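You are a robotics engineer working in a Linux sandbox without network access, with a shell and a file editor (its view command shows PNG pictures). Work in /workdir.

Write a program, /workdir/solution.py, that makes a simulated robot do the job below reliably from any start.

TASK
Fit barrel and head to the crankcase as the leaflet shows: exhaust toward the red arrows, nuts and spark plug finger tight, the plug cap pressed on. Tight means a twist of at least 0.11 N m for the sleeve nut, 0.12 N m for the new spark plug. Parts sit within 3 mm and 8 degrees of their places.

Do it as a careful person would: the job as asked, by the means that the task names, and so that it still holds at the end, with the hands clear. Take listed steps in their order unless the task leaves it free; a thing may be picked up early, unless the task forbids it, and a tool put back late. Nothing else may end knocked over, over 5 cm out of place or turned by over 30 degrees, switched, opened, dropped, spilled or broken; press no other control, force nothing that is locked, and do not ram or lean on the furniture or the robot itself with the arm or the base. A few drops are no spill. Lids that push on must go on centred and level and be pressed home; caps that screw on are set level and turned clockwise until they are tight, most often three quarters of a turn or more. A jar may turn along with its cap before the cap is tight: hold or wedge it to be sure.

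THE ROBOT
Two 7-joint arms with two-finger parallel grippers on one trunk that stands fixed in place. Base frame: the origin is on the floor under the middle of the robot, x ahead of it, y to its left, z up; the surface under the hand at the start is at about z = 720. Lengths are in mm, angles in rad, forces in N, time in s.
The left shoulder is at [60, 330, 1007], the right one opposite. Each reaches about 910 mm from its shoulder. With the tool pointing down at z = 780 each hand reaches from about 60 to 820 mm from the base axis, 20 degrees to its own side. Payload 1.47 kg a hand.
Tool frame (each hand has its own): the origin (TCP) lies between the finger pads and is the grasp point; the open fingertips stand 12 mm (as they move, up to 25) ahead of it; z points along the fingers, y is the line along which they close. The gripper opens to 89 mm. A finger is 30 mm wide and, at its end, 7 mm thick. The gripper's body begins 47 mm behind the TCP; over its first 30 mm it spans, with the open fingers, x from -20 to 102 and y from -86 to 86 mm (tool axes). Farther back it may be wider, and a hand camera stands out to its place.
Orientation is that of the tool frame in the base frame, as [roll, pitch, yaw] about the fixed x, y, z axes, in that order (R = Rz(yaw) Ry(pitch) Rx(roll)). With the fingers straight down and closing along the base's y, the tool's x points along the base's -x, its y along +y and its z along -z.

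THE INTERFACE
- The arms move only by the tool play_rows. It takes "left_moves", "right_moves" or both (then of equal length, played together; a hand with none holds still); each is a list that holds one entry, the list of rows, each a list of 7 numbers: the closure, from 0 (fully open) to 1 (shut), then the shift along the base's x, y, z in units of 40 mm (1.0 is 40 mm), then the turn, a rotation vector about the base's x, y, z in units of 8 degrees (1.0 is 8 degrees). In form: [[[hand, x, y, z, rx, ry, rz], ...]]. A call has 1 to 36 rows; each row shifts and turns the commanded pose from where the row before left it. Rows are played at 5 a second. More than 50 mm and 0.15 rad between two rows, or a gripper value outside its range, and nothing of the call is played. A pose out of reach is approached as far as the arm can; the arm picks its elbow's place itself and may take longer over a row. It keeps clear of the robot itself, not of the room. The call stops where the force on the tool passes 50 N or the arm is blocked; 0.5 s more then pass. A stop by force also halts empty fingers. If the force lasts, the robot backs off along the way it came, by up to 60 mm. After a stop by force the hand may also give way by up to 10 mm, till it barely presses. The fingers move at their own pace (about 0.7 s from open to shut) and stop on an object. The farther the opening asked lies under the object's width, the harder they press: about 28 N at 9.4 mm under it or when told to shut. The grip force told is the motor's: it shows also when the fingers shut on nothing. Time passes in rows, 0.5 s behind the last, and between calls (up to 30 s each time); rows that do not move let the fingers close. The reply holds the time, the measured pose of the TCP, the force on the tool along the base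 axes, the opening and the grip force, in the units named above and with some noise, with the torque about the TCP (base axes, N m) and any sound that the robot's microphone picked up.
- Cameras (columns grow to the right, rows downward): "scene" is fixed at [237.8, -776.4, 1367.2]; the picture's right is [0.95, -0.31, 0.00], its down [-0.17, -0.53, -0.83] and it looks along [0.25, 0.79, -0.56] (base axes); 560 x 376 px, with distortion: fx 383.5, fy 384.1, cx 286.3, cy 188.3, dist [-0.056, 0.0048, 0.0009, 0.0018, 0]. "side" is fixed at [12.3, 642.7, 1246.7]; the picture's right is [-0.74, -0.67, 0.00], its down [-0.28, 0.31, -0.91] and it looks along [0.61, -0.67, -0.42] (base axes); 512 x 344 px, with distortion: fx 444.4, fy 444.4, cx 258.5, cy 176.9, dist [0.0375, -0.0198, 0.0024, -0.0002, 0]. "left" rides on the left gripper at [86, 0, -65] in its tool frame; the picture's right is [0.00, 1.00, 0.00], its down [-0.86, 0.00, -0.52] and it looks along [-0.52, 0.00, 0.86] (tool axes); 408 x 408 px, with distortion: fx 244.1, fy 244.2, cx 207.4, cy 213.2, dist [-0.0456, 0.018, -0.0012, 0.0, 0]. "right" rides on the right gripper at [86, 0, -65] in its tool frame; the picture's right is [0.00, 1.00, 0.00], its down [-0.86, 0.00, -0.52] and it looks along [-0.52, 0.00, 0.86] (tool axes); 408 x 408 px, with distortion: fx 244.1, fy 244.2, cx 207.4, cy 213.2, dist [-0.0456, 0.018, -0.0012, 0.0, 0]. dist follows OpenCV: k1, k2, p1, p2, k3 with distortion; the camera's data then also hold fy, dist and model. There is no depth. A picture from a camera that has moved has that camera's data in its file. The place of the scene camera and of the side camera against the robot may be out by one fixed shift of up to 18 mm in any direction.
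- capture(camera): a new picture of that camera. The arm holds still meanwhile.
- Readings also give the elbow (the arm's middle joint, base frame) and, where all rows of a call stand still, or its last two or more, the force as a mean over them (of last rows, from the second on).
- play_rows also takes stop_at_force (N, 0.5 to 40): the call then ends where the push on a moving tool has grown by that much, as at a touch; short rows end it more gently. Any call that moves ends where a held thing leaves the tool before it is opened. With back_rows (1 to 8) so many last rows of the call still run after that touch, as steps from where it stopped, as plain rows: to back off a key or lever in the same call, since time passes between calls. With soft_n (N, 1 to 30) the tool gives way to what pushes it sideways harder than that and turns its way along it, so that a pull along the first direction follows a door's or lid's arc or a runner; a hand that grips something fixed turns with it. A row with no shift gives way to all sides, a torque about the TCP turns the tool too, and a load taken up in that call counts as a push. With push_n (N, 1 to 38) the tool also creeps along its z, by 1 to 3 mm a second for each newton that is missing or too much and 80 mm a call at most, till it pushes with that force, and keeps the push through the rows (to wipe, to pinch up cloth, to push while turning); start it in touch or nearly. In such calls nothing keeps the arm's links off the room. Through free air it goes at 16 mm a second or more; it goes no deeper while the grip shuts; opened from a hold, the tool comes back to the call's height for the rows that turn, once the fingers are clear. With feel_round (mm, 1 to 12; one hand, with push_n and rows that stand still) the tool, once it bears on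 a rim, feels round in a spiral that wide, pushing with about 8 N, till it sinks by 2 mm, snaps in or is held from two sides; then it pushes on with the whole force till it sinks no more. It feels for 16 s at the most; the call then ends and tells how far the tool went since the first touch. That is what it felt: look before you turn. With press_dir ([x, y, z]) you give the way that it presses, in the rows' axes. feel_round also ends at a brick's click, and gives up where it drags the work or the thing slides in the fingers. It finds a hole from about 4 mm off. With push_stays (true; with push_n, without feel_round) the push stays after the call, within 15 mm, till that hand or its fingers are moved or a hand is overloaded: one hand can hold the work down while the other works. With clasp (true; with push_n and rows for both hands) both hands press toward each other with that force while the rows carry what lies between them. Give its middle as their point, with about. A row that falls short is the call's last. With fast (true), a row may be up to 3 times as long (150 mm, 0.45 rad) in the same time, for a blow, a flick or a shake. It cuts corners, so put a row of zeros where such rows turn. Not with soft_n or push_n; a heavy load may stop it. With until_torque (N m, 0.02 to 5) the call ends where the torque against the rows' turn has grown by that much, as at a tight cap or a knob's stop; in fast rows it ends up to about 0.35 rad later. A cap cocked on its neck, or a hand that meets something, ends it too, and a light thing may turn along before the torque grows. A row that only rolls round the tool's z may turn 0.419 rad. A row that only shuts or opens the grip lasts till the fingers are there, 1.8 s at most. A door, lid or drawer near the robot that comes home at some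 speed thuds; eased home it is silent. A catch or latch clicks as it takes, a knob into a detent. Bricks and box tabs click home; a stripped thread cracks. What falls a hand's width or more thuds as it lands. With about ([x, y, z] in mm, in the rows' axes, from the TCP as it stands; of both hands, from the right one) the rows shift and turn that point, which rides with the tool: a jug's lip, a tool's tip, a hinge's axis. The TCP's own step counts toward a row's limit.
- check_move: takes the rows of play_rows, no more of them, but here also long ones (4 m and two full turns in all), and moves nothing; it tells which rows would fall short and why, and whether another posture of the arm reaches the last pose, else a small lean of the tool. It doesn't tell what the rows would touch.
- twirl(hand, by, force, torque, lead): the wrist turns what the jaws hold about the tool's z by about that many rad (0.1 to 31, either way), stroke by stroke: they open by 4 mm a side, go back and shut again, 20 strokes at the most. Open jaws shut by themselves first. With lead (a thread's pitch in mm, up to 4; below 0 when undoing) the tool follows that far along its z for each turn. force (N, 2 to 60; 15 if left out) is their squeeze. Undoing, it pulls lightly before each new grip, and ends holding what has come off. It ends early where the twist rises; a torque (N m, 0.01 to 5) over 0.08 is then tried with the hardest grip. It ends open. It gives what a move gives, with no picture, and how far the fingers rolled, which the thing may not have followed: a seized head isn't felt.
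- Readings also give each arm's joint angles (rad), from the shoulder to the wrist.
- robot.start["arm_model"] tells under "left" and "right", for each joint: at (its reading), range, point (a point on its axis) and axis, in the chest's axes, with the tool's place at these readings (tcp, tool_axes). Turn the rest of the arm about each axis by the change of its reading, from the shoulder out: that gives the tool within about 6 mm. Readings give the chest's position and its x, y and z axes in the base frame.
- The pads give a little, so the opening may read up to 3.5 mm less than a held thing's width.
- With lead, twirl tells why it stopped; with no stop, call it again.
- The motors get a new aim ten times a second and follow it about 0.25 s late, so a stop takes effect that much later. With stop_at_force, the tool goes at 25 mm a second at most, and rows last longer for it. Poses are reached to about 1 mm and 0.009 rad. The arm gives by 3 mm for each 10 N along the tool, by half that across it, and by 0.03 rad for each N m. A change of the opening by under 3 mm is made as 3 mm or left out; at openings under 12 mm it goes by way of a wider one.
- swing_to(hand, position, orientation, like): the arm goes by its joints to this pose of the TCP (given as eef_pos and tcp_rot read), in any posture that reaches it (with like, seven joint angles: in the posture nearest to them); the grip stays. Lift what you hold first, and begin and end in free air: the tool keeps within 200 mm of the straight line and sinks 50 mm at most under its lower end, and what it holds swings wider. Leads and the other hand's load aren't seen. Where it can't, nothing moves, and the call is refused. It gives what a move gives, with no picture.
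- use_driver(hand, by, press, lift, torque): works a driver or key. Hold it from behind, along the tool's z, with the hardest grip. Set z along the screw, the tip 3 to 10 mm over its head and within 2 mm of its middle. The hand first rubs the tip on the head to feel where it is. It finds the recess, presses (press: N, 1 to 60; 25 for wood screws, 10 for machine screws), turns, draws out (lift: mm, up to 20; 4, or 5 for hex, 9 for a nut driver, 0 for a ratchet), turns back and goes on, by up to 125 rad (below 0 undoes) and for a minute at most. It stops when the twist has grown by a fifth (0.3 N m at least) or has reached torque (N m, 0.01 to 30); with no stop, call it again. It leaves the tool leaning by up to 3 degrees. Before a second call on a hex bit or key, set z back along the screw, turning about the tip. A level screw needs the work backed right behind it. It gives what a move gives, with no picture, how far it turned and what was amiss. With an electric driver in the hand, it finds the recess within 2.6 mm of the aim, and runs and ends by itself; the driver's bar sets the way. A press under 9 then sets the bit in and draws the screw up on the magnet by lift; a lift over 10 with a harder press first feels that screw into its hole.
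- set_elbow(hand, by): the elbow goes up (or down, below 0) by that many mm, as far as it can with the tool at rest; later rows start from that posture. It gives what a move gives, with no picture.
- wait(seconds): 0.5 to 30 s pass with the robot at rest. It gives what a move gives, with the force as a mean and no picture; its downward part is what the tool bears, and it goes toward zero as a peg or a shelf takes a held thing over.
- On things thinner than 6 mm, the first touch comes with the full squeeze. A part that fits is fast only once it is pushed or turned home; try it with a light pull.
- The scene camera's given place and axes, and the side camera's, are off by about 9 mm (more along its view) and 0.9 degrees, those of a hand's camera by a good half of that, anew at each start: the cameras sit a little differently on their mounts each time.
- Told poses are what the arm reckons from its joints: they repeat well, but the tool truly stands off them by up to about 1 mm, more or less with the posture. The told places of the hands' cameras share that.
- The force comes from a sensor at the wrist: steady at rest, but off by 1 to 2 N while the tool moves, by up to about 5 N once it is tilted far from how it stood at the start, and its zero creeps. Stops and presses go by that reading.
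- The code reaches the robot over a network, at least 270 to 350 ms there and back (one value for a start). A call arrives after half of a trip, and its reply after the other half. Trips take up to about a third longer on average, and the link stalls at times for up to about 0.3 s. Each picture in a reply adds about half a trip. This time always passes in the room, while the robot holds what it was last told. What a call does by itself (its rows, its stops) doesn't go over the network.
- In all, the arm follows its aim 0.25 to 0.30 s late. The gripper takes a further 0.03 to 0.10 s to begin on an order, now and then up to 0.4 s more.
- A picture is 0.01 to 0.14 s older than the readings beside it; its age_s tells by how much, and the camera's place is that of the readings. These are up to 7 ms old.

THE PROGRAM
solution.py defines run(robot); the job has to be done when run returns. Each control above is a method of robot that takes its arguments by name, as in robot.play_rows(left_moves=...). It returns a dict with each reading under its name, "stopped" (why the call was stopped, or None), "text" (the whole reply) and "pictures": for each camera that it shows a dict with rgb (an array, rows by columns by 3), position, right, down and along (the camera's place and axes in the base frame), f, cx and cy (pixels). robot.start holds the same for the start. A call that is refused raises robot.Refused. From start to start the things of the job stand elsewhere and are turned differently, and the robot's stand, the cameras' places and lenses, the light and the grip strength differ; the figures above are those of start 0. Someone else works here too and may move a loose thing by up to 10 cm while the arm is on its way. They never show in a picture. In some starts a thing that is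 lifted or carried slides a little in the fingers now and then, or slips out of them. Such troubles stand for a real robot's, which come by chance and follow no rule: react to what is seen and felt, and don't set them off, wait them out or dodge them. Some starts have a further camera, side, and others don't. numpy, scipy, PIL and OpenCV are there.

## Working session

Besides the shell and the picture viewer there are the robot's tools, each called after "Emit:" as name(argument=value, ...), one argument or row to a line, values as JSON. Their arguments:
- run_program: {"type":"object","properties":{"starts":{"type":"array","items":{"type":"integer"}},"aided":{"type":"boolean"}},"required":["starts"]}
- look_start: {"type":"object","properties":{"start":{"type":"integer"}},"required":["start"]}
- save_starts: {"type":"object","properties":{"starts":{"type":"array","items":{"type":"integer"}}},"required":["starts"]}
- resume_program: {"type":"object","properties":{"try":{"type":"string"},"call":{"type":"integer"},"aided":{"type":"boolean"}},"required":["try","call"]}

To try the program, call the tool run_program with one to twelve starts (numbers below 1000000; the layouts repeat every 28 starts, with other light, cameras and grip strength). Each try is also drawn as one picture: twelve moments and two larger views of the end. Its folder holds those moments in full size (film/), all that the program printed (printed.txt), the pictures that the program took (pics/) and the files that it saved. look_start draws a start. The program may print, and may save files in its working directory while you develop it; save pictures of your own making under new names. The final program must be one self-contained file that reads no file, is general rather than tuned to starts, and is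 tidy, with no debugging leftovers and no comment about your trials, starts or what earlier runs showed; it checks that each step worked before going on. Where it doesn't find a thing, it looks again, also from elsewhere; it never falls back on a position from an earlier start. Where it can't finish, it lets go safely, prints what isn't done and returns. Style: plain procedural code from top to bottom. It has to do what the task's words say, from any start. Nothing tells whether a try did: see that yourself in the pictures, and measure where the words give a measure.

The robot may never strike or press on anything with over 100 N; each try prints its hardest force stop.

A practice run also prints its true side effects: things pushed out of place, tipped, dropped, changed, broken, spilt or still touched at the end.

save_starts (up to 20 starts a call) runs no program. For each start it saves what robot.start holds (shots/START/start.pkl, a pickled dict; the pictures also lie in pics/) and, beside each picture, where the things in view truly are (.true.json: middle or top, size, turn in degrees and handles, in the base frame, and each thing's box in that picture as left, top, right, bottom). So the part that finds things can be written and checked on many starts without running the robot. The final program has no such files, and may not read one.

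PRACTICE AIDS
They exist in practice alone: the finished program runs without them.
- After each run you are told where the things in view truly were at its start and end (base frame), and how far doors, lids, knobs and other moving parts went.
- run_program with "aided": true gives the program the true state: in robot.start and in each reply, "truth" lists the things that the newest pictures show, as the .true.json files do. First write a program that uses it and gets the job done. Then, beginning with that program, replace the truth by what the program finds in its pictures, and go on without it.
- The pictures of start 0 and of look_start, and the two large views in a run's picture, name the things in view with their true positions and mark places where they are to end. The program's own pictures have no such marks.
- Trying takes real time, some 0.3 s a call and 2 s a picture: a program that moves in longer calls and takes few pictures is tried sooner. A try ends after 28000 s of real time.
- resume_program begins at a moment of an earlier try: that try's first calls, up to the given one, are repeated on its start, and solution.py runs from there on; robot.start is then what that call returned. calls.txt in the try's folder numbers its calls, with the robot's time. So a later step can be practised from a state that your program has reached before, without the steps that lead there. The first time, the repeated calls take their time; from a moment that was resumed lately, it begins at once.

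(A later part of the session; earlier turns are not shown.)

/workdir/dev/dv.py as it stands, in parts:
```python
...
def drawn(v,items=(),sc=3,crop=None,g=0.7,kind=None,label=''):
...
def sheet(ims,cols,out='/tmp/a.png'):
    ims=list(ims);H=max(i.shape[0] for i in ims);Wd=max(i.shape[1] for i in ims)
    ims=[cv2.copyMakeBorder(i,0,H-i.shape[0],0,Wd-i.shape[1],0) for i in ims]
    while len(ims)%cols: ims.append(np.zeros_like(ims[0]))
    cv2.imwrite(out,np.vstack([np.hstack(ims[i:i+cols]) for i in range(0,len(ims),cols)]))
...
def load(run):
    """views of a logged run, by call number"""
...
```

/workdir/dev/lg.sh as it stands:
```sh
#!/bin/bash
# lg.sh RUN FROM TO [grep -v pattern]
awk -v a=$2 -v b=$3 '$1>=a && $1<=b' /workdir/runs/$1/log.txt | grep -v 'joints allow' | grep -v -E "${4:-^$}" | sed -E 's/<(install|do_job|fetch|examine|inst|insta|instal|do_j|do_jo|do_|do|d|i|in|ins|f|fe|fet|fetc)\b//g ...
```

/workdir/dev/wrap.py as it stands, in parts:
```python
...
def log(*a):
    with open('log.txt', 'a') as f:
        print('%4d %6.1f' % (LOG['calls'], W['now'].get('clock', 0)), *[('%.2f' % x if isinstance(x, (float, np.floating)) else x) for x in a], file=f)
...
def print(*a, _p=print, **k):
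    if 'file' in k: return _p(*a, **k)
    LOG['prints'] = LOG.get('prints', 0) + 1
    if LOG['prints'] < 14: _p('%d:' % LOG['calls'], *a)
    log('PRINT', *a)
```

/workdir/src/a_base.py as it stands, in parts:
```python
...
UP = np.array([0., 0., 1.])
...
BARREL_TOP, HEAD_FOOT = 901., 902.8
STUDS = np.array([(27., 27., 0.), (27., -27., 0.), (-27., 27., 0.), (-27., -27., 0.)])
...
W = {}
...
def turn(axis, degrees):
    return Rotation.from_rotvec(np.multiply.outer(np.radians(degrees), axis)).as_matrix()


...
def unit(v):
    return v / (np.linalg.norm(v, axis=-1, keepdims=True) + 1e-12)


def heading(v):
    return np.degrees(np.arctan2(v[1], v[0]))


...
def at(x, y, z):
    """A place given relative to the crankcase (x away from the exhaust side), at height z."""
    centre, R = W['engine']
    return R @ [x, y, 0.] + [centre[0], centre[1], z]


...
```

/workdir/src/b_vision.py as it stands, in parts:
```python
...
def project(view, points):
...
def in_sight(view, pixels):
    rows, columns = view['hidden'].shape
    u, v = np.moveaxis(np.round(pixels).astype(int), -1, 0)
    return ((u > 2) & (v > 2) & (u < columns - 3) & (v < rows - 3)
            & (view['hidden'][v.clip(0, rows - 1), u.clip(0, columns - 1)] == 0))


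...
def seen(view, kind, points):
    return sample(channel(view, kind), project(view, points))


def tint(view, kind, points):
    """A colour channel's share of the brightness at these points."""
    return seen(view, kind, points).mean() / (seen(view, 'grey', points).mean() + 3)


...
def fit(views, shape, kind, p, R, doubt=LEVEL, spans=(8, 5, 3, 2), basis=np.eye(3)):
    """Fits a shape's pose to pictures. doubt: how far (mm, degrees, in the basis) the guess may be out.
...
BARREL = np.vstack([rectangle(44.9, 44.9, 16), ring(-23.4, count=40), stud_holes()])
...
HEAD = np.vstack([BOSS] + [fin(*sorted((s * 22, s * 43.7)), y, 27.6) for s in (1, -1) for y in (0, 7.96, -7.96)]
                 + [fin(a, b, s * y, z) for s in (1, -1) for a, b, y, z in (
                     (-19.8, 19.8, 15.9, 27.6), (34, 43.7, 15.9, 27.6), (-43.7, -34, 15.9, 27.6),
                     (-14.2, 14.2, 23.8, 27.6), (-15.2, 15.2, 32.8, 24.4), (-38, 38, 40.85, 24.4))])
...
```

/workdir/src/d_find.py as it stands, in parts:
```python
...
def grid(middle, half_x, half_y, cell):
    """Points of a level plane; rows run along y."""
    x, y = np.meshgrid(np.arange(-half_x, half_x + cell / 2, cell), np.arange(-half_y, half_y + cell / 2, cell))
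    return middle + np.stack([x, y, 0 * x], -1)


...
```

View /tmp/a.png

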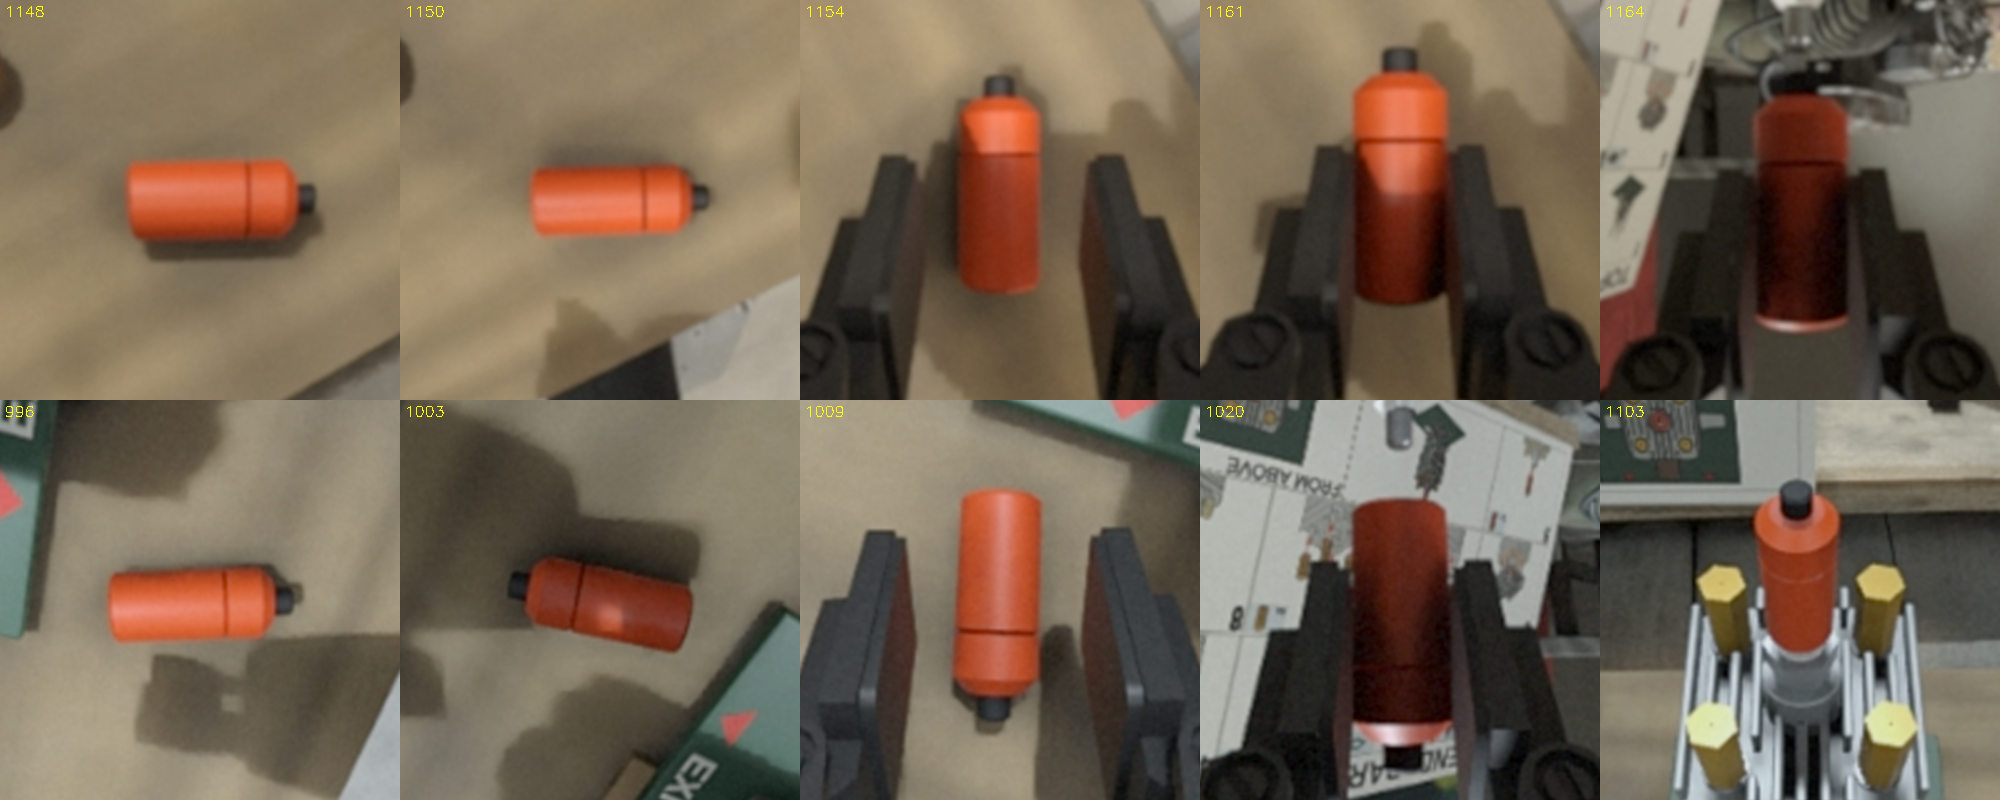

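```bash
cd /workdir && cat > /tmp/v.py <<'E'
exec(open('/workdir/dev/dv.py').read())
ims=[]
for run,p0,yaw in (('024_start0',[415,159,815.],24),('024_start2',[437.5,205,815.],0)):
  V=load(run)
  for c,v in [(c,v) for c,v in V.items() if 'examine_barrel' in v['where']][:4]:
    p,R,s=fit([v],BARREL,'light',np.array(p0),turn(UP,yaw))
    out=[]
    for side in R@turn(UP,[0,90,180,270]):
        points = p + (grid(np.zeros(3), 7, 7, 2)[..., ::-1] + [-46, 0, -43]).reshape(-1, 3) @ side.T
        out.append('%.2f/%d/%.2f'%(unit(v['place'] - points.mean(0)) @ -side[:, 0],in_sight(v, project(v, points)).all(),tint(v,'red',points)))
    print(c,p,s,out,v['place']-p)
    u,w=project(v,p-30*UP);ims.append(drawn(v,sc=2,crop=(110,u,w),label=str(c)))
sheet(ims,4)
E
python /tmp/v.py
```

```text
85 [415.15 158.76 815.  ] 0.9714285714285714 ['0.30/1/0.13', '-0.53/1/-0.15', '-0.60/1/-0.16', '0.21/1/-0.12'] [-143.21   39.86  149.06]
89 [414.64 159.23 815.  ] 0.6428571428571429 ['-0.58/1/-0.12', '0.19/1/-0.09', '0.27/1/-0.11', '-0.52/1/-0.12'] [134.07 -37.82 151.75]
91 [415.32 158.9  815.  ] 0.8785714285714286 ['-0.51/1/-0.12', '-0.58/1/-0.13', '0.18/1/-0.11', '0.28/1/-0.11'] [ 34.28 133.36 152.35]
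93 [415.48 160.09 815.  ] 0.9357142857142857 ['0.19/1/0.12', '0.27/1/-0.11', '-0.52/1/-0.12', '-0.58/1/-0.13'] [ -38.02 -135.03  154.93]
64 [437.72 205.09 815.  ] 0.6571428571428571 ['0.23/1/0.14', '0.24/1/-0.12', '-0.54/1/-0.16', '-0.54/1/-0.15'] [ -99.31 -101.24  160.56]
66 [436.65 204.92 815.  ] 0.5785714285714286 ['-0.59/1/-0.15', '-0.59/1/-0.15', '0.29/1/-0.15', '0.31/1/-0.12'] [115.25 116.17 145.88]
68 [438.61 204.43 815.  ] 0.5642857142857143 ['-0.54/1/-0.13', '0.23/1/-0.11', '0.23/1/-0.13', '-0.54/1/-0.14'] [ 99.76 -98.8  160.53]
72 [437.46 204.67 815.  ] 0.8428571428571429 ['0.24/1/0.12', '-0.56/1/-0.16', '-0.57/1/-0.16', '0.23/1/-0.12'] [-96.32  94.3  139.16]
```

View /tmp/a.png

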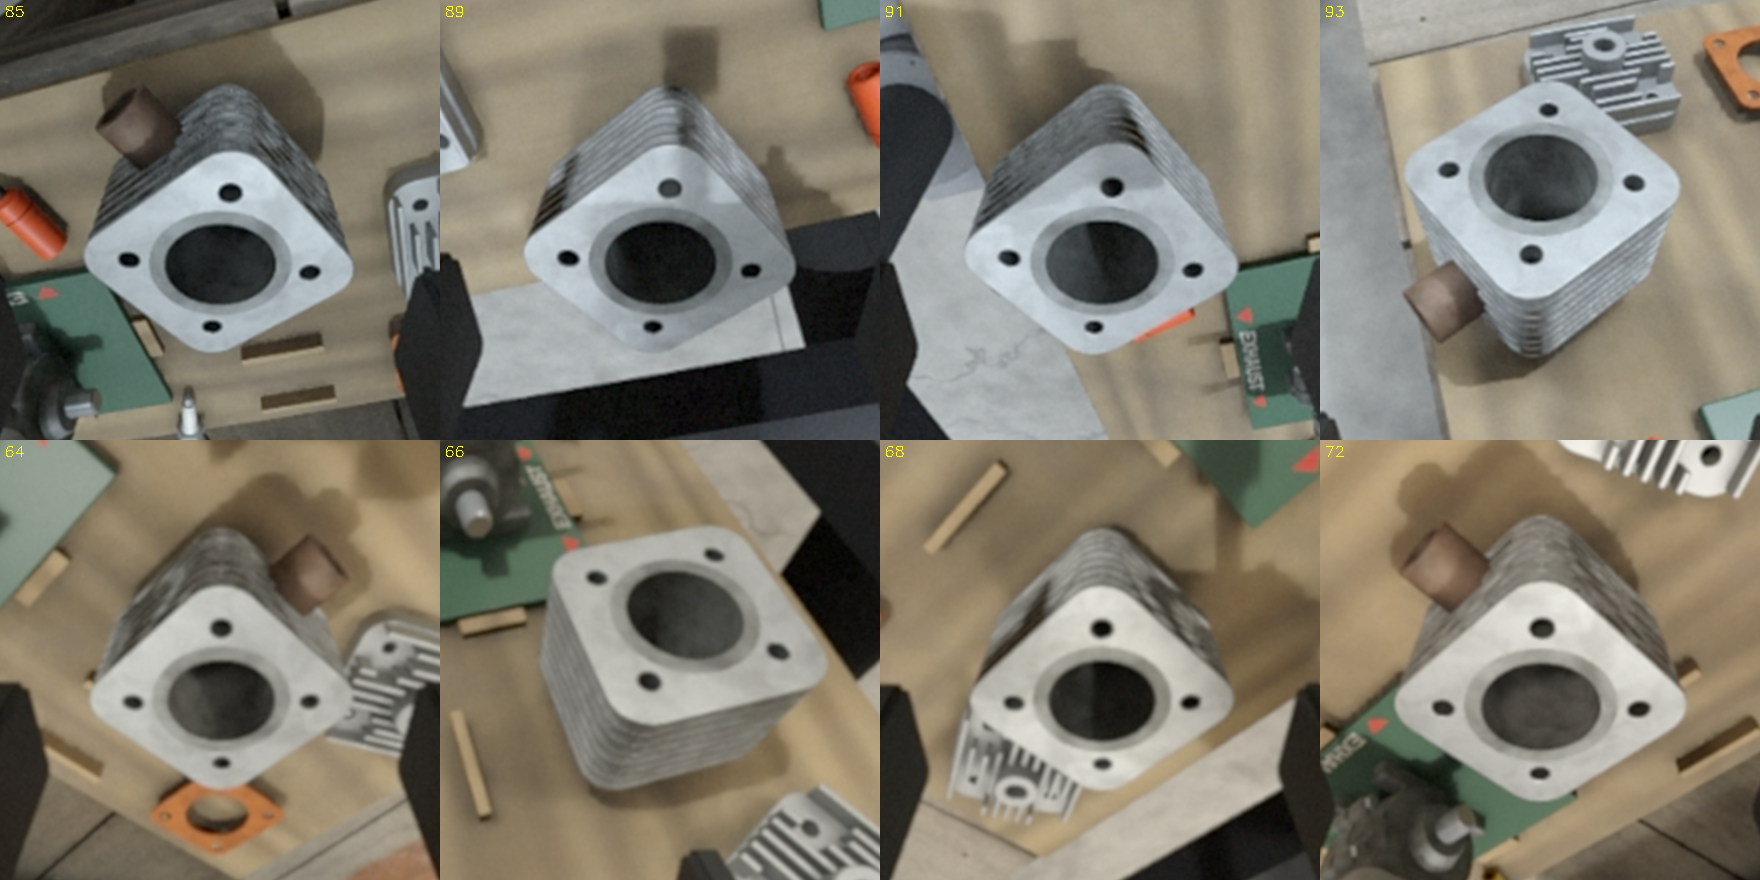

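```bash
cd /workdir && sed -i "s/ | grep -v 'joints allow' / | grep -v -E 'SOUND.*(joints allow)' /" dev/lg.sh && W=88 dev/lg.sh 024_start0 335 391 'survey| sw ' | cut -d' ' -f2,4- ; echo; W=88 dev/lg.sh 024_start0 461 470 'survey| sw ' | cut -d' ' -f2,4-
```

```text
337 . pl r [249.9 -560.8 1097.] F [-0.1 0.3 0.4] T 0.00 w28.0/0 jaws<go<take 
339 look right take
339 fit steel 1 [612. -334.4 743.6] moved [-1.9 0.3 0.] [0. 0. 0.] score 1.00 tak
340 . pl r [611.5 -334.9 784.7] F [0. 0. 0.5] T 0.00 w28.0/0 settle<take 
341 . pl r [611.6 -333.7 783.5] F [-0.2 -0.1 0.4] T 0.00 w28.0/0 settle<take 
342 . pl r [612.5 -335.1 783.6] F [0. 0.1 0.5] T 0.00 w28.0/0 settle<take 
343 . pl r [611.7 -333.7 784.9] F [-0.2 0.2 0.4] T 0.00 w28.0/0 settle<take 
344 . pl r [612.1 -334.9 783.5] F [0.1 0.1 0.4] T 0.00 w28.0/0 settle<take 
345 . pl r [611.9 -334.5 783.3] F [-0.2 -0.1 0.3] T 0.00 w28.0/0 settle<take 
346 . pl r [611.9 -334.5 783.5] F [-0.1 -0.1 0.4] T 0.00 w28.0/0 slide<take 
347 . pl r [612.1 -334.4 766.4] F [-0.2 0.2 0.6] T 0.00 w28.0/0 slide<take 
348 . pl r [613. -334.7 768.4] F [-0.1 0.1 3.3] T 0.00 w11.2/0 jaws<take 
349 . pl r [612.1 -334.2 766.5] F [-0. 0.2 0.9] T 0.00 w28.5/0 jaws<take 
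350 . pl r [612.3 -334.5 790.5] F [-0.3 0.3 0.5] T 0.00 w28.5/0 shift<take 
350 TROUBLE the fingers did not get hold of the washer take
350 PRINT the fingers did not get hold of the washer
363 . pl r [389.1 -66.7 974.3] F [-0.2 0.1 0.8] T -0.02 w27.5/0 jaws<go<take 
365 look right take
365 fit steel 1 [612.9 -333.4 743.6] moved [1.3 1.6 0.] [0. 0. 0.] score 0.95 tak
366 . pl r [612.9 -332.8 783.9] F [-0.2 0.5 0.6] T 0.00 w27.5/0 settle<take 
367 . pl r [612.5 -333. 783.7] F [-0.1 0.2 0.7] T 0.00 w27.5/0 slide<take 
368 . pl r [612.4 -333.3 765.8] F [-0.1 0.3 0.4] T 0.01 w27.5/0 slide<take 
369 . pl r [612.5 -333.2 765.9] F [-0.2 0.3 0.5] T 0.01 w16.8/16 jaws<take 
370 . pl r [613. -333.4 790.3] F [-0.4 0. 0.5] T 0.00 w16.8/16 take 
371 look right measure_load<put_on
371 fit steel 1 [613.2 -333.7 767.9] moved [0.1 -0. -0.1] [-0.2 -0. -0.] score 0.
374 look right measure_load<put_on
374 fit steel 1 [569.8 2.5 953.6] moved [-0. -0.1 0.1] [0.1 -0. -0.] score 0.25 m
374 fit light 1 [542.4 -25.6 902.8] moved [-0.4 -0.9 0.] [0. 0. 0.] score 0.57 pu
375 . pl r [569.4 0.9 964.2] F [-0.2 0.1 1.] T 0.00 w16.8/16 settle<put_on 
376 . pl r [569.3 0.8 964.4] F [-0.3 0.3 0.6] T 0.00 w16.8/16 slide<put_on 
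377 . pl r [569.2 1.1 963.4] F [-0.2 0.4 0.7] T 0.00 w16.8/16 slide<put_on 
378 . pl r [569.3 1.1 963.5] F [-0.2 0.4 0.7] T 0.00 w16.8/16 slide<put_on 
379 . pl r [569.2 0.6 962.4] F [-0.2 0.2 0.8] T 0.00 w16.8/16 slide<put_on 
380 . pl r [569.3 0.7 961.4] F [-0.1 0.1 0.7] T 0.00 w16.8/17 slide<put_on 
381 . pl r [569.3 0.7 960.3] F [-0. -0.2 0.9] T 0.00 w16.8/16 slide<put_on 
382 . pl r [569.2 0.9 959.4] F [0.1 -0.1 0.7] T 0.00 w16.8/16 slide<put_on 
383 . pl r [569.3 0.9 959.5] F [0.1 -0.1 0.7] T 0.00 w16.8/16 slide<put_on 
384 . pl r [569.2 0.9 958.3] F [-0.1 0.1 0.6] T 0.00 w16.8/16 slide<put_on 
385 . pl r [569.2 1. 958.4] F [-0.1 0.1 0.6] T 0.01 w16.8/16 slide<put_on 
386 . pl r [569.3 0.7 957.2] F [-0. 0. 0.6] T 0.00 w16.8/16 slide<put_on 
387 . pl r [569.3 0.8 957.3] F [-0. -0. 0.7] T 0.00 w25.9/0 jaws<let_go<put_on 
388 . pl r [568.9 0.6 975.8] F [-0.3 0. 0.6] T 0.00 w25.9/0 let_go<put_on 
390 . pl r [540.9 -26.6 999.8] F [-0.2 0.2 0.4] T 0.00 w88.3/0 jaws<go<look_at<he
391 look right look_at<height_on_engine
391 CHECKPOINT washer cpu 56

461 . pl r [544.3 -26.8 999.8] F [-0.7 -0.1 0.1] T 0.01 w28.5/0 jaws<go<take 
464 look right take
464 fit steel 1 [611.6 -284.1 743.6] moved [0.3 0.6 0.] [0. 0. 0.] score 1.00 tak
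465 . pl r [611.5 -284.5 783.7] F [-0.3 -0.1 0.] T 0.01 w28.5/0 settle<take 
466 . pl r [611.6 -284.3 783.9] F [-0.3 -0.1 0.] T 0.01 w28.5/0 slide<take 
467 . pl r [611.4 -284. 766.1] F [-0.5 -0.1 0.] T 0.01 w28.5/0 slide<take 
468 . pl r [611.9 -286.7 768.8] F [-0.9 -0.5 1.1] T 0.01 w10.4/1 jaws<take 
469 . pl r [611.9 -286.8 768.9] F [-0.5 -0.2 0.1] T 0.01 w28.0/0 jaws<take 
470 . pl r [610.8 -284.8 789.7] F [-0.5 -0.1 -0.1] T 0.02 w28.0/0 shift<take 
470 TROUBLE the fingers did not get hold of the washer take
470 PRINT the fingers did not get hold of the washer
```

```bash
cd /workdir && W=100 dev/lg.sh 024_start2 290 444 'survey| sw |settle' | awk '/slide/{last=$0; next} {if(last!=""){print last; last=""} print}' | cut -d' ' -f2,4- | sed 's/ T [-0-9.]* / /' | head -70; grep -E 'fit (light|steel|brass|red|orange|green) 1' runs/024_start2/log.txt | grep -E 'put_on$|put_on<install<do_job$|height_on' | grep -v measure | sed -E 's/ +/ /g; s/\[ /[/g' | cut -d' ' -f2,5,7-9,18-20 | head -40
```

```text
292 . pl r [249.7 -561.2 1096.7] F [-0.1 0.4 -0.1] w27.8/0 jaws<go<take 
294 look right take
294 fit steel 1 [562.1 -283.9 743.6] moved [-2.8 1.3 0.] [0. 0. 0.] score 1.00 take
298 . pl r [562.1 -283.3 765.6] F [0. 0.6 -0.] w27.8/0 slide<take 
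299 . pl r [562.1 -283.2 765.7] F [0. 0.6 0.] w16.6/16 jaws<take 
300 . pl r [561.8 -284.6 789.9] F [-0.2 0.7 -0.2] w16.6/16 take 
301 look right measure_load<put_on
301 fit steel 1 [562. -284.7 767.9] moved [-0.1 0.1 0.1] [-0.1 -0.2 0.] score 1.00 measure_lo
304 look right measure_load<put_on
304 fit steel 1 [520.7 53.7 953.9] moved [-0.1 -0.1 0.1] [0.3 -0.2 0.] score 0.63 measure_loa
304 fit light 1 [492.4 25.8 902.8] moved [-1.6 0.3 0.] [0. 0. 0.] score 0.39 put_on
312 . pl r [521.3 52.8 962.1] F [0.2 0.8 2.4] w16.6/16 slide<put_on 
313 . pl r [521.1 52.6 962.4] F [-0.1 0.6 0.] w16.6/16 shift<put_on 
320 . pl r [522.4 52.6 962.] F [0.1 0.5 2.2] w16.6/17 slide<put_on 
321 . pl r [522.1 52.6 963.7] F [0. 0.5 -0.3] w16.6/17 shift<put_on 
333 . pl r [520.1 52.4 961.7] F [-0.8 0.2 2.1] w16.6/16 slide<put_on 
334 . pl r [520.2 52.4 963.4] F [-0.1 0.6 -0.3] w16.6/16 shift<put_on 
341 . pl r [521.9 53.6 962.] F [-0.4 0.3 2.2] w16.6/17 slide<put_on 
342 . pl r [521.7 53.5 962.3] F [-0.2 0.5 -0.1] w16.6/16 shift<put_on 
352 . pl r [520.2 51.3 961.] F [-1.3 -0.2 3.6] w16.6/16 slide<put_on 
353 . pl r [520. 51.4 962.8] F [-0.3 0.4 -0.2] w16.6/16 shift<put_on 
367 . pl r [520.5 54. 961.9] F [-0.3 0.4 2.4] w16.6/16 slide<put_on 
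368 . pl r [520.1 54.2 963.2] F [-0.4 0.6 -0.1] w16.6/17 shift<put_on 
378 . pl r [521.6 51.1 962.1] F [-0.6 0.1 3.5] w16.6/16 slide<put_on 
379 . pl r [521.4 51. 962.5] F [-0.2 0.4 -0.5] w16.6/16 shift<put_on 
380 look right measure_load<put_on
380 fit steel 1 [521.3 51. 940.6] moved [-0. 0.1 -0.] [-0. 0. -0.] score 0.70 measure_load<pu
380 fit light 1 [492.6 25.1 902.8] moved [-1.4 -0.3 0.] [0. 0. 0.] score 0.49 put_on
387 . pl r [521.6 53.9 962.1] F [0.1 0.9 2.2] w16.6/16 slide<put_on 
388 . pl r [521.4 53.8 962.5] F [-0.4 0.5 -0.3] w16.6/16 shift<put_on 
402 . pl r [517.6 50.5 962.4] F [-0.2 0.2 1.6] w16.6/16 slide<put_on 
403 . pl r [517.5 50.4 962.8] F [0. 0.3 -0.5] w16.6/16 shift<put_on 
421 . pl r [519.9 54.4 961.9] F [-0.6 0.2 1.5] w16.6/16 slide<put_on 
422 . pl r [519.6 54. 963.5] F [-0.3 0.3 -0.5] w16.6/16 shift<put_on 
439 . pl r [519.7 50.9 957.8] F [-2.8 1.9 0.7] w16.6/16 slide<put_on 
440 . pl r [519.8 50.2 957.] F [-0.9 0.5 -0.2] w25.5/0 jaws<let_go<put_on 
441 . pl r [519.6 50. 974.8] F [-0.4 0.3 -0.6] w25.5/0 let_go<put_on 
443 . pl r [492.2 23.7 999.9] F [-0.2 0.3 -0.3] w88.4/0 jaws<go<look_at<height_on_eng
444 look right look_at<height_on_engine
444 CHECKPOINT washer cpu 48
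61 green [492.5 26.1 829.9] 0.61 height_on_engine<install<do_jo
61 green [492.3 26. 833. score 0.57 height_on_engine<install<do_jo
219 light [492.8 25.1 901.4] 0.70 height_on_engine<install<do_jo
219 light [492.4 25.1 902.2] 0.66 height_on_engine<install<do_jo
253 orange [492.6 25.5 903.9] 0.43 height_on_engine<install<do_jo
253 orange [492.4 25.5 904.7] 0.43 height_on_engine<install<do_jo
289 light [494. 25.5 903.6] 0.80 height_on_engine<install<do_jo
289 light [493.9 25.5 903.8] score 0.80 height_on_engine<install<do_jo
304 light [492.4 25.8 902.8] score 0.39 put_on<install<do_job
380 light [492.6 25.1 902.8] score 0.49 put_on<install<do_job
460 light [493. 25.1 902.8] score 0.49 put_on<install<do_job
525 light [493. 24.9 902.8] score 0.57 put_on<install<do_job
579 light [493.5 24.3 902.8] score 0.62 put_on<install<do_job
630 light [493.4 25.1 902.8] score 0.41 put_on<install<do_job
718 brass [520.9 52.4 935.8] 0.41 height_on_engine<install<do_jo
718 brass [520.9 52.5 944.2] 0.24 height_on_engine<install<do_jo
739 light [493.9 25.6 902.8] score 0.38 put_on<install<do_job
819 brass [521. -1.8 937.3] 0.61 height_on_engine<install<do_jo
819 brass [521. -1.8 937.4] score 0.63 height_on_engine<install<do_jo
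864 light [493.2 26.3 902.8] score 0.39 put_on<install<do_job
918 brass [466.9 52.3 934.5] 0.43 height_on_engine<install<do_jo
918 brass [466.9 52.3 934.8] 0.42 height_on_engine<install<do_jo
977 light [494.5 25.9 902.8] score 0.33 put_on<install<do_job
1936.1 1 -1.5 935.9] moved height_on_engine<install<do_jo
1936.1 1 -1.5 935.9] moved height_on_engine<install<do_jo
2024.7 1 25.1 902.8] moved 0.37 put_on<install<do_job
2157.9 1 25.3 962.9] moved height_on_engine<install<do_jo
2157.9 1 25.3 969.3] moved height_on_engine<install<do_jo
2189.5 1 25.4 902.8] moved 0.21 put_on<install<do_job
2313.8 1 24.9 902.8] moved 0.25 put_on<install<do_job
2423.9 1 25. 902.8] moved 0.16 put_on<install<do_job
2563.6 1 25.7 902.8] moved 0.27 put_on<install<do_job
2650.3 1 25.5 986.5] moved height_on_engine<install<do_jo
2650.3 1 25.5 989.4] moved height_on_engine<install<do_jo
2656.8 1 25.4 989.9] moved height_on_engine<install<do_jo
2656.8 1 25.5 990.4] moved height_on_engine<install<do_jo
2663.5 1 25.5 988.3] moved height_on_engine<install<do_jo
2663.5 1 25.4 988.7] moved height_on_engine<install<do_jo
2717.9 1 25.5 987.1] moved height_on_engine<install<do_jo
2717.9 1 25.5 989. ] score 0.20 height_on_engine<install<do_jo
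```

```bash
cd /workdir && f(){ W=110 dev/lg.sh $1 $2 $3 'survey| sw |settle|fit_rod|examine_rod' | awk '/slide<put/{n++; if(n%3)next} {print}' | sed -E 's/^ ?([0-9]+) [0-9.]+ (\. pl )?/\1 /; s/arc<screw_in/a/; s/row ([0-9]+) \((left|right) hand\): the torque.*/STOP\1/; s/slide<put_on/s/; s/moved.*score//'; }; f 024_start0 513 627
```

```text
519 r [646.7 -188.9 808.3] F [-0.5 0. 0.5] T 0.01 w25.3/0 jaws<go<take 
522 look right take
522 fit brass 1 [639.5 -123.8 739.]  0.81 take
528 r [637.3 -123.7 779.6] F [-0.6 0.1 0.6] T 0.00 w25.3/0 slide<take 
529 r [637. -123.7 759.8] F [-0.4 0.2 1.2] T 0.00 w25.3/0 slide<take 
530 r [637. -123.8 759.9] F [-0.2 0.1 1.3] T 0.00 w16.0/28 jaws<take 
531 r [636.7 -124. 784.5] F [-0.2 -0.1 0.2] T 0.01 w16.0/28 take 
535 r [392.3 -92.3 788.7] F [-0.1 -0.2 0.] T 0.02 w16.0/28 slide<lay_down 
536 r [392. -92.2 760.5] F [-0.2 -0.2 2.1] T 0.01 w16.0/28 slide<lay_down 
537 r [392. -92.2 760.5] F [-0.3 -0.4 3.4] T 0.00 w16.0/27 slide<lay_down 
538 r [392. -92. 760.4] F [-1.1 -0.9 5.7] T -0.02 w16.0/28 slide<lay_down 
539 r [391.9 -92.2 760.5] F [0. 0.1 0.7] T 0.01 w25.3/0 jaws<let_go<lay_down 
540 r [392.2 -92.1 788.7] F [0.1 0. 0.5] T 0.01 w25.3/0 let_go<lay_down< 
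548 r [395. -100.9 791.8] F [-0.2 0.2 0.] T 0.01 w30.1/0 jaws<go<take 
551 look right take
551 fit brass 1 [393.7 -94.4 739.]  0.95 take
557 r [384.9 -79.3 778.8] F [0.3 -0.4 1.1] T 0.00 w30.1/0 slide<take 
558 r [384.9 -80. 760.8] F [0.2 -0.4 1.1] T 0.01 w30.1/0 slide<take 
559 r [384.9 -79.9 760.9] F [0.2 -0.5 1.2] T 0.00 w16.0/28 jaws<take 
560 r [385.4 -79.3 785.] F [0.6 -0.2 0.5] T -0.05 w16.0/27 take 
561 look right measure_load<put_on
561 fit brass 1 [393.9 -93.6 763.2]  0.74 measure_load<put_on
564 look right measure_load<put_on
564 fit brass 1 [569.5 1.9 969.1]  0.94 measure_load<put_on
564 fit light 1 [542.4 -26.7 902.8]  0.36 put_on
568 r [559.2 21.4 972.9] F [0.6 -0.5 0.7] T -0.03 w16.0/28 s 
571 r [559. 21.7 970.2] F [0.2 -0.6 0.9] T -0.05 w16.0/28 s 
574 r [559. 21.6 968.1] F [0.4 -0.3 0.9] T -0.03 w16.0/27 s 
577 r [559.2 21.6 964.8] F [0.4 -0.5 1.] T -0.03 w16.0/28 s 
579 r [558.7 21.4 964.1] F [0.5 -0.4 1.3] T -0.01 w25.3/0 jaws<let_go<put_on 
580 r [559. 21.4 985.7] F [0.4 -0.5 1.] T -0.01 w25.3/0 let_go<put_on 
581 r [559.1 21.5 985.8] F [0.4 -0.5 1.1] T 0.00 w22.4/0 jaws<go<screw_in 
586 r [570.1 2.4 991.6] F [-0.5 -0.2 0.3] T 0.01 w22.4/0 slide<screw_in 
587 r [569.7 2.3 968.3] F [-0.5 -0.1 0.5] T 0.01 w22.4/0 slide<screw_in 
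588 r [569.8 2.4 967.3] F [-0.3 -0.1 0.5] T 0.01 w22.4/0 slide<screw_in 
589 r [569.5 2.5 966.5] F [0.2 -0.5 0.7] T 0.00 w14.1/28 a 
590 r [569.5 2.6 968.4] F [-0.3 -0.2 0.5] T 0.01 w23.7/0 a 
591 r [569.6 1.9 967.3] F [-1.8 -1.8 3.2] T 0.02 w14.1/28 a 
592 r [570.5 2.7 968.] F [-0.4 -0.1 0.6] T 0.01 w23.7/0 a 
593 r [569.6 2.5 967.1] F [0.8 -0.2 3.3] T 0.01 w14.1/28 a 
594 r [569.7 1.5 967.8] F [-0.5 -0.4 0.2] T 0.00 w23.7/0 a 
595 r [569.7 2.3 966.9] F [-0. 0.2 2.9] T -0.02 w14.1/28 a 
596 r [569.8 2.5 967.1] F [-0.3 -0.3 0.3] T 0.00 w23.7/0 a 
597 r [569.8 2. 966.9] F [-0.2 -0.7 0.6] T 0.00 w14.1/28 a 
598 r [569.5 2.5 968.4] F [-0.6 -0.3 0.3] T 0.00 w23.7/0 a 
599 r [569.6 1.5 966.9] F [-0.5 -0.2 2.9] T 0.00 w14.1/28 a 
600 r [570.4 2.7 968.1] F [-0.3 -0.3 0.5] T 0.00 w23.7/0 a 
601 r [569.4 2.5 966.9] F [0.6 -0.6 2.4] T -0.01 w14.1/28 a 
602 r [569.7 1.9 968.2] F [-0.2 -0.5 0.1] T 0.00 w23.7/0 a 
603 r [569.4 2.1 967.] F [0.4 -0.3 0.6] T 0.02 w14.1/28 a row 11 (right hand): the tor
604 r [569.4 2.1 967.] F [-0.2 -0.5 0.3] T -0.01 w14.1/28 a 
605 r [569.3 2.1 967.] F [-0.2 -0.3 0.5] T 0.00 w14.1/28 a 
606 r [569.3 2.1 966.9] F [-0.3 -0.4 0.4] T 0.01 w14.1/28 a 
607 r [569.3 2.2 966.9] F [-0.3 -0.2 0.7] T 0.01 w14.1/28 a 
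608 r [569.3 2.2 966.9] F [-0.1 -0.7 0.2] T 0.00 w14.1/28 a 
609 r [569.3 2.2 966.9] F [-0.4 -0.6 0.4] T 0.02 w14.1/28 a 
610 r [569.6 2.4 966.7] F [-0.2 -0.2 0.4] T -0.01 w14.1/28 a 
611 r [569.4 1.5 968.7] F [-0.3 -0.6 0.3] T 0.00 w23.2/0 a 
612 r [569.5 2.4 966.9] F [-0.2 -0.5 2.8] T 0.06 w14.1/28 a 
613 r [570.3 2. 967.3] F [0. -0.5 0.4] T 0.00 w23.2/0 a 
614 r [569.5 2.6 967.1] F [0.5 -0.6 0.7] T -0.05 w15.7/28 a 
615 r [570.2 1.8 968.1] F [-0.2 -0.5 0.4] T 0.01 w22.7/0 a 
616 r [569.5 2.2 966.8] F [-2.2 -1. 0.9] T -0.08 w15.7/27 a 
617 r [569.8 3. 967.7] F [-0.3 -0.7 0.3] T 0.01 w22.7/0 a 
618 r [569.6 1.9 967.] F [-0.2 0.3 0.8] T -0.07 w16.0/29 a 
619 r [570.4 2. 967.1] F [-0.4 -0.5 0.4] T 0.01 w22.7/0 a 
620 r [569.6 2.4 967.6] F [-0.4 -0.3 0.5] T 0.14 w14.7/27 a row 6 (right hand): the to
621 r [569.7 2.4 967.6] F [0.3 -0.8 0.4] T 0.20 w15.2/28 a 
622 r [569.7 2.4 967.6] F [0.1 -0.6 0.4] T 0.00 w23.2/0 jaws<screw_in 
623 r [569.2 1.9 997.4] F [0. -0.5 -0.1] T 0.01 w23.2/0 screw_in 
626 r [460.4 2.6 953.5] F [0.1 -0.2 2.5] T 0.04 w88.8/0 jaws<go<look_at<height_on_engi 
627 look right look_at<height_on_engine
627 fit brass 1 [569.7 2.2 935.2]  0.63 height_on_engine
627 fit brass 1 [569.7 2.2 935.3]  0.63 height_on_engine
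627 CHECKPOINT nut cpu 68
```

```bash
cd /workdir && f(){ W=130 dev/lg.sh $1 $2 $3 "${4:-settle|fit_rod}" | awk '/slide<put/{n++; if(n%3)next} {print}' | sed -E 's/^ ?([0-9]+) [0-9.]+ (\. )?/\1 /; s/arc<screw_in/a/; s/row ([0-9]+) \((left|right) hand\): the tor.*/STOP\1/; s/slide<put_on/s/; s/moved.*score//'; }; f 024_start2 930 937; f 024_start2 1139 1146; f 024_start2 1448 1485 'settle|fit_rod|swing'; cat > /tmp/v.py <<'E'
exec(open('/workdir/dev/dv.py').read())
ims=[]
for run in ('024_start0','024_start2'):
  V=load(run)
  for k,(c,v) in enumerate([(c,v) for c,v in V.items() if 'height_on' in v['where']][4:8]):
    W['engine']=v['engine'];p=at(*STUDS[k][:2],918.1)
    u,w=project(v,p);ims.append(drawn(v,sc=5,crop=(40,u,w),label=str(c)))
    if k==3: ims.append(drawn(v,sc=1.6,crop=(125,u,w),label=str(c)))
sheet(ims,5)
E
python /tmp/v.py
```

```text
931 pl r [467.3 -126.4 778.7] F [-0.5 0.6 0.1] T 0.02 w24.8/0 slide<take 
932 pl r [466.9 -126.8 760.6] F [-0.4 0.4 0.2] T 0.01 w24.8/0 slide<take 
933 pl r [466.9 -126.9 760.6] F [-0.5 0.4 0.1] T 0.02 w15.9/28 jaws<take 
934 pl r [467.3 -126.4 785.2] F [-0.6 0.4 -0.1] T 0.01 w15.9/28 take 
934 TROUBLE no free way for the right arm travel<lay_down
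934 PRINT no free way for the right arm
934 TROUBLE no free way for the right arm travel<lay_down<recover
934 PRINT no free way for the right arm
935 sw r [453. -170.7 855.6] F [-0.5 0.2 -0.6] T 0.01 w15.9/28 swing<travel<lay_down<recover< 
936 sw r [356.2 14. 1035.1] F [-0.7 0. -0.5] T 0.00 w15.9/28 swing<travel<lay_down<recover< 
937 sw r [377.4 184.2 788.7] F [-0.9 -0.3 -0.2] T -0.03 w15.9/27 swing<travel<lay_down<recover< 
1139 pl r [494.2 25.2 973.5] F [-0. 0.9 2.5] T 0.10 w20.7/28 a 
1140 pl r [494.2 25.2 973.5] F [0. 0.8 2.5] T 0.19 w20.7/28 a 
1141 pl r [493.9 25.2 972.4] F [-0.2 0.9 0.2] T -0.01 w31.1/0 jaws<screw_in 
1142 pl r [494.3 25.3 1002.6] F [-0.2 0.9 -0.4] T -0.01 w31.1/0 screw_in 
1142 TROUBLE no free way for the right arm travel<go<look_at<height_on_engine
1142 PRINT no free way for the right arm
1143 sw r [414.9 -327.2 1170.2] F [-0.4 0.7 -0.4] T -0.02 w31.1/0 swing<travel<park<go<look_at<h 
1144 sw r [250.3 -560.5 1096.6] F [-0.4 0.6 -0.2] T -0.02 w31.1/0 swing<travel<park<go<look_at<h 
1145 sw l [398.6 30.5 995.5] F [0.3 0.3 0.4] T -0.09 w88.8/0 swing<travel<go<look_at<height 
1146 look left look_at<height_on_engine
1146 fit steel 1 [494. 25.3 962.9]  0.40 height_on_engine
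1146 fit steel 1 [494. 25.3 969.3]  0.22 height_on_engine
1146 CHECKPOINT plug cpu 100
1450 pl l [489.3 6.4 1032.3] F [0.2 0.9 2.4] T -0.13 w19.6/28 s 
1453 pl l [489.5 6.3 1032.3] F [-0.9 1.2 10.2] T -0.10 w19.6/28 s 
1456 pl l [489.6 6.3 1032.3] F [-1.4 1.2 17.2] T -0.07 w19.6/28 s 
1459 pl l [489.6 6.4 1032.2] F [-1.2 0.8 25.4] T -0.10 w19.6/28 s 
1462 pl l [489.9 6.4 1032.] F [-0.8 0.1 32.2] T -0.09 w19.6/28 s 
1465 pl l [489.7 6.5 1026.4] F [0.8 0.8 30.2] T -0.09 w19.6/28 s 
1468 pl l [489.9 6.6 1019.8] F [0.8 0.7 26.5] T -0.12 w19.6/28 s 
1471 pl l [490. 6.6 1019.4] F [-0.1 0.9 33.2] T -0.09 w19.6/28 s 
1474 pl l [489.7 6.1 1010.7] F [-0.5 1.6 26.7] T -0.07 w19.2/26 s 
1477 pl l [490. 6.5 1005.1] F [0.1 0.1 24.] T -0.10 w19.2/26 s 
1480 pl l [490.2 6.1 1003.4] F [-0.3 1.5 29.4] T -0.09 w19.2/25 s 
1482 pl l [489.1 5.3 988.5] F [0.2 0.7 0.4] T -0.08 w19.6/0 jaws<let_go<put_on 
1483 pl l [488.1 6.8 1034.9] F [0.2 0.9 0.] T -0.09 w20.0/0 let_go<put_on 
```

View /tmp/a.png

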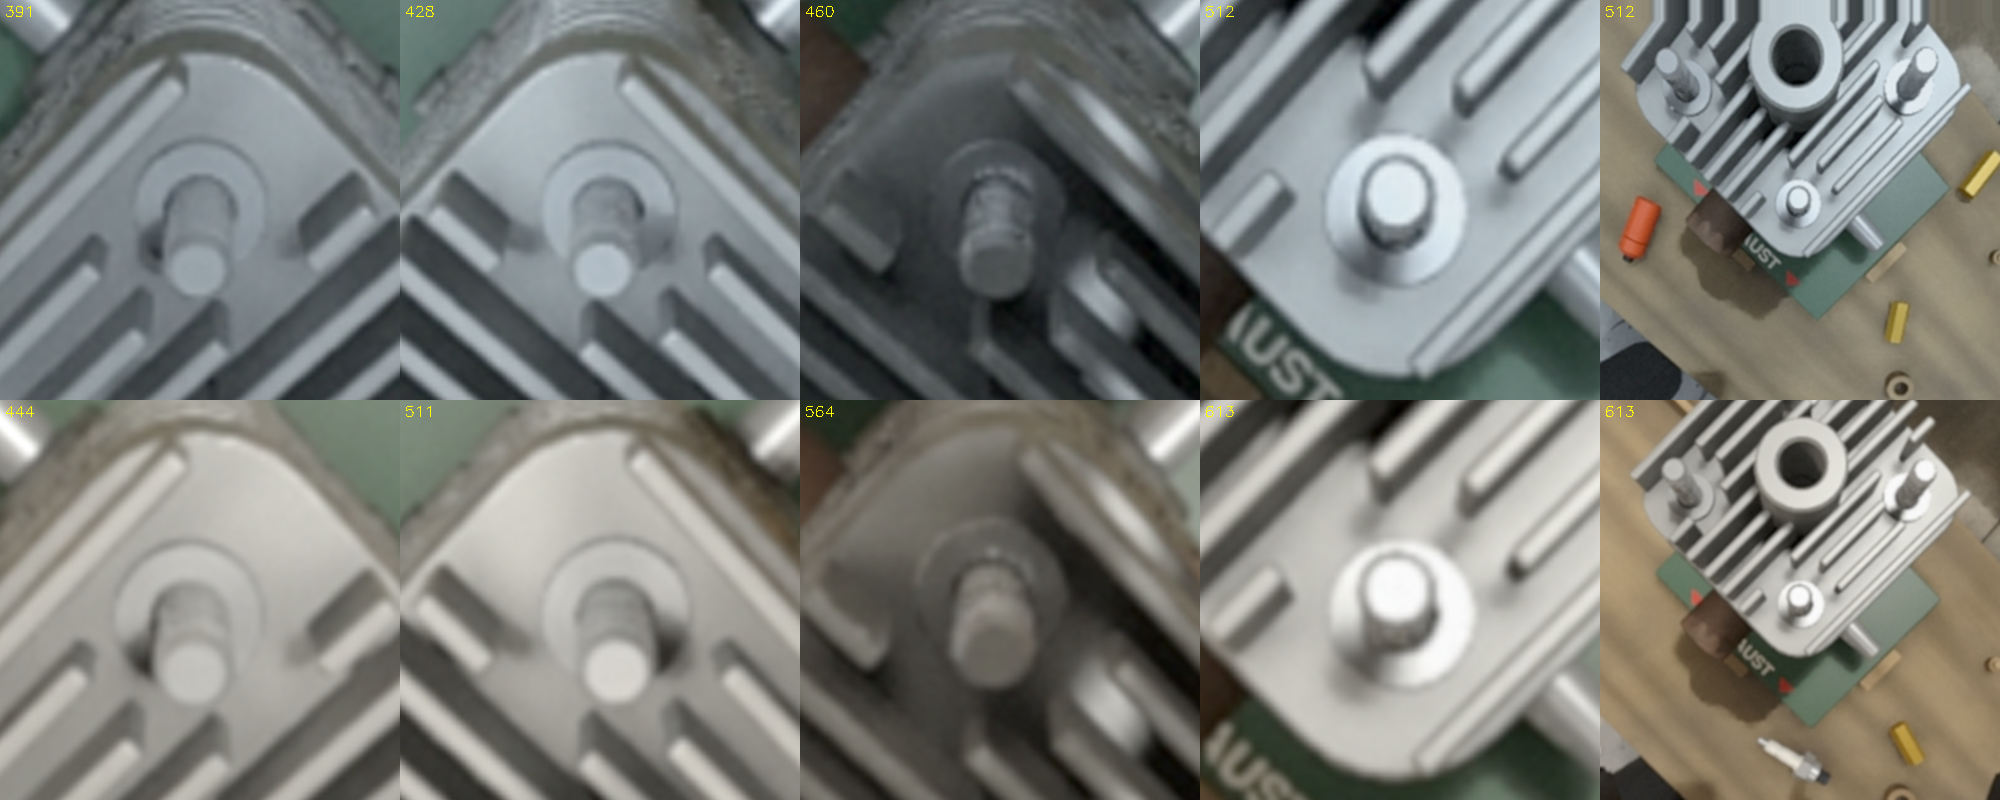

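```bash
cd /workdir && cat > /tmp/v.py <<'E'
exec(open('/workdir/dev/dv.py').read())
def rim(view, home):
    out = turn(UP, heading(home - at(0, 0, 0)) + np.arange(-75, 76, 7.5))[:, :, 0]
    radii = np.arange(7, 12.6, 0.25)
    best=[]
    for middle in grid(home, 1.2, 1.2, 0.4).reshape(-1, 3):
        shade = np.log(seen(view, 'grey', middle + radii[:, None, None] * out) + 8)
        fall = np.median(shade[:-4] - shade[4:], axis=1)
        best.append(fall[3:5].max() - np.abs(fall[12:]).mean()*0 - np.median(fall))
    return max(best)
for run in ('024_start0','024_start2'):
  V=load(run)
  for k,(c,v) in enumerate([(c,v) for c,v in V.items() if 'height_on' in v['where']][3:8]):
    W['engine']=v['engine'];W['exhaust']=W['engine'][1]
    p,R,s=fit([v],HEAD,'light',at(0,0,HEAD_FOOT),W['exhaust'],(2,2,0,0,0,1),(5,3,2))
    print(c,p,'%.2f'%s,['%s%.3f/%.2f'%('W' if j<k else '-',rim(v,p+R@STUDS[j]+15.3*UP),unit(v['place']-at(*STUDS[j][:2],918))@unit(STUDS[j])) for j in range(4)])
E
python /tmp/v.py
```

```text
334 [543.04 -24.71 902.8 ] 0.78 ['-0.017/-0.43', '-0.007/-0.43', '-0.024/0.04', '-0.015/0.03']
391 [541.68 -25.07 902.8 ] 0.70 ['W0.227/0.32', '-0.014/-0.20', '-0.039/-0.24', '-0.031/-0.65']
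428 [541.84 -24.37 902.8 ] 0.67 ['W0.063/-0.24', 'W0.253/0.32', '-0.009/-0.65', '-0.010/-0.20']
460 [543.24 -25.68 902.8 ] 0.63 ['W0.204/-0.20', 'W0.014/-0.65', 'W0.293/0.32', '-0.017/-0.23']
512 [541.71 -25.42 902.8 ] 0.61 ['W0.001/-0.51', 'W0.074/-0.21', 'W0.043/-0.24', 'W0.199/0.10']
289 [494.27  25.47 902.8 ] 0.79 ['--0.006/-0.41', '-0.000/-0.42', '-0.009/0.04', '-0.005/0.03']
444 [492.77  25.23 902.8 ] 0.63 ['W0.199/0.26', '-0.007/-0.25', '-0.068/-0.23', '-0.015/-0.64']
511 [492.79  25.55 902.8 ] 0.55 ['W0.054/-0.23', 'W0.204/0.26', '-0.020/-0.64', '-0.005/-0.25']
564 [494.16  24.89 902.8 ] 0.60 ['W0.204/-0.25', 'W0.014/-0.64', 'W0.215/0.26', '-0.022/-0.22']
613 [493.51  24.78 902.8 ] 0.56 ['W0.079/-0.57', 'W0.098/-0.25', 'W0.023/-0.24', 'W0.197/0.14']
```

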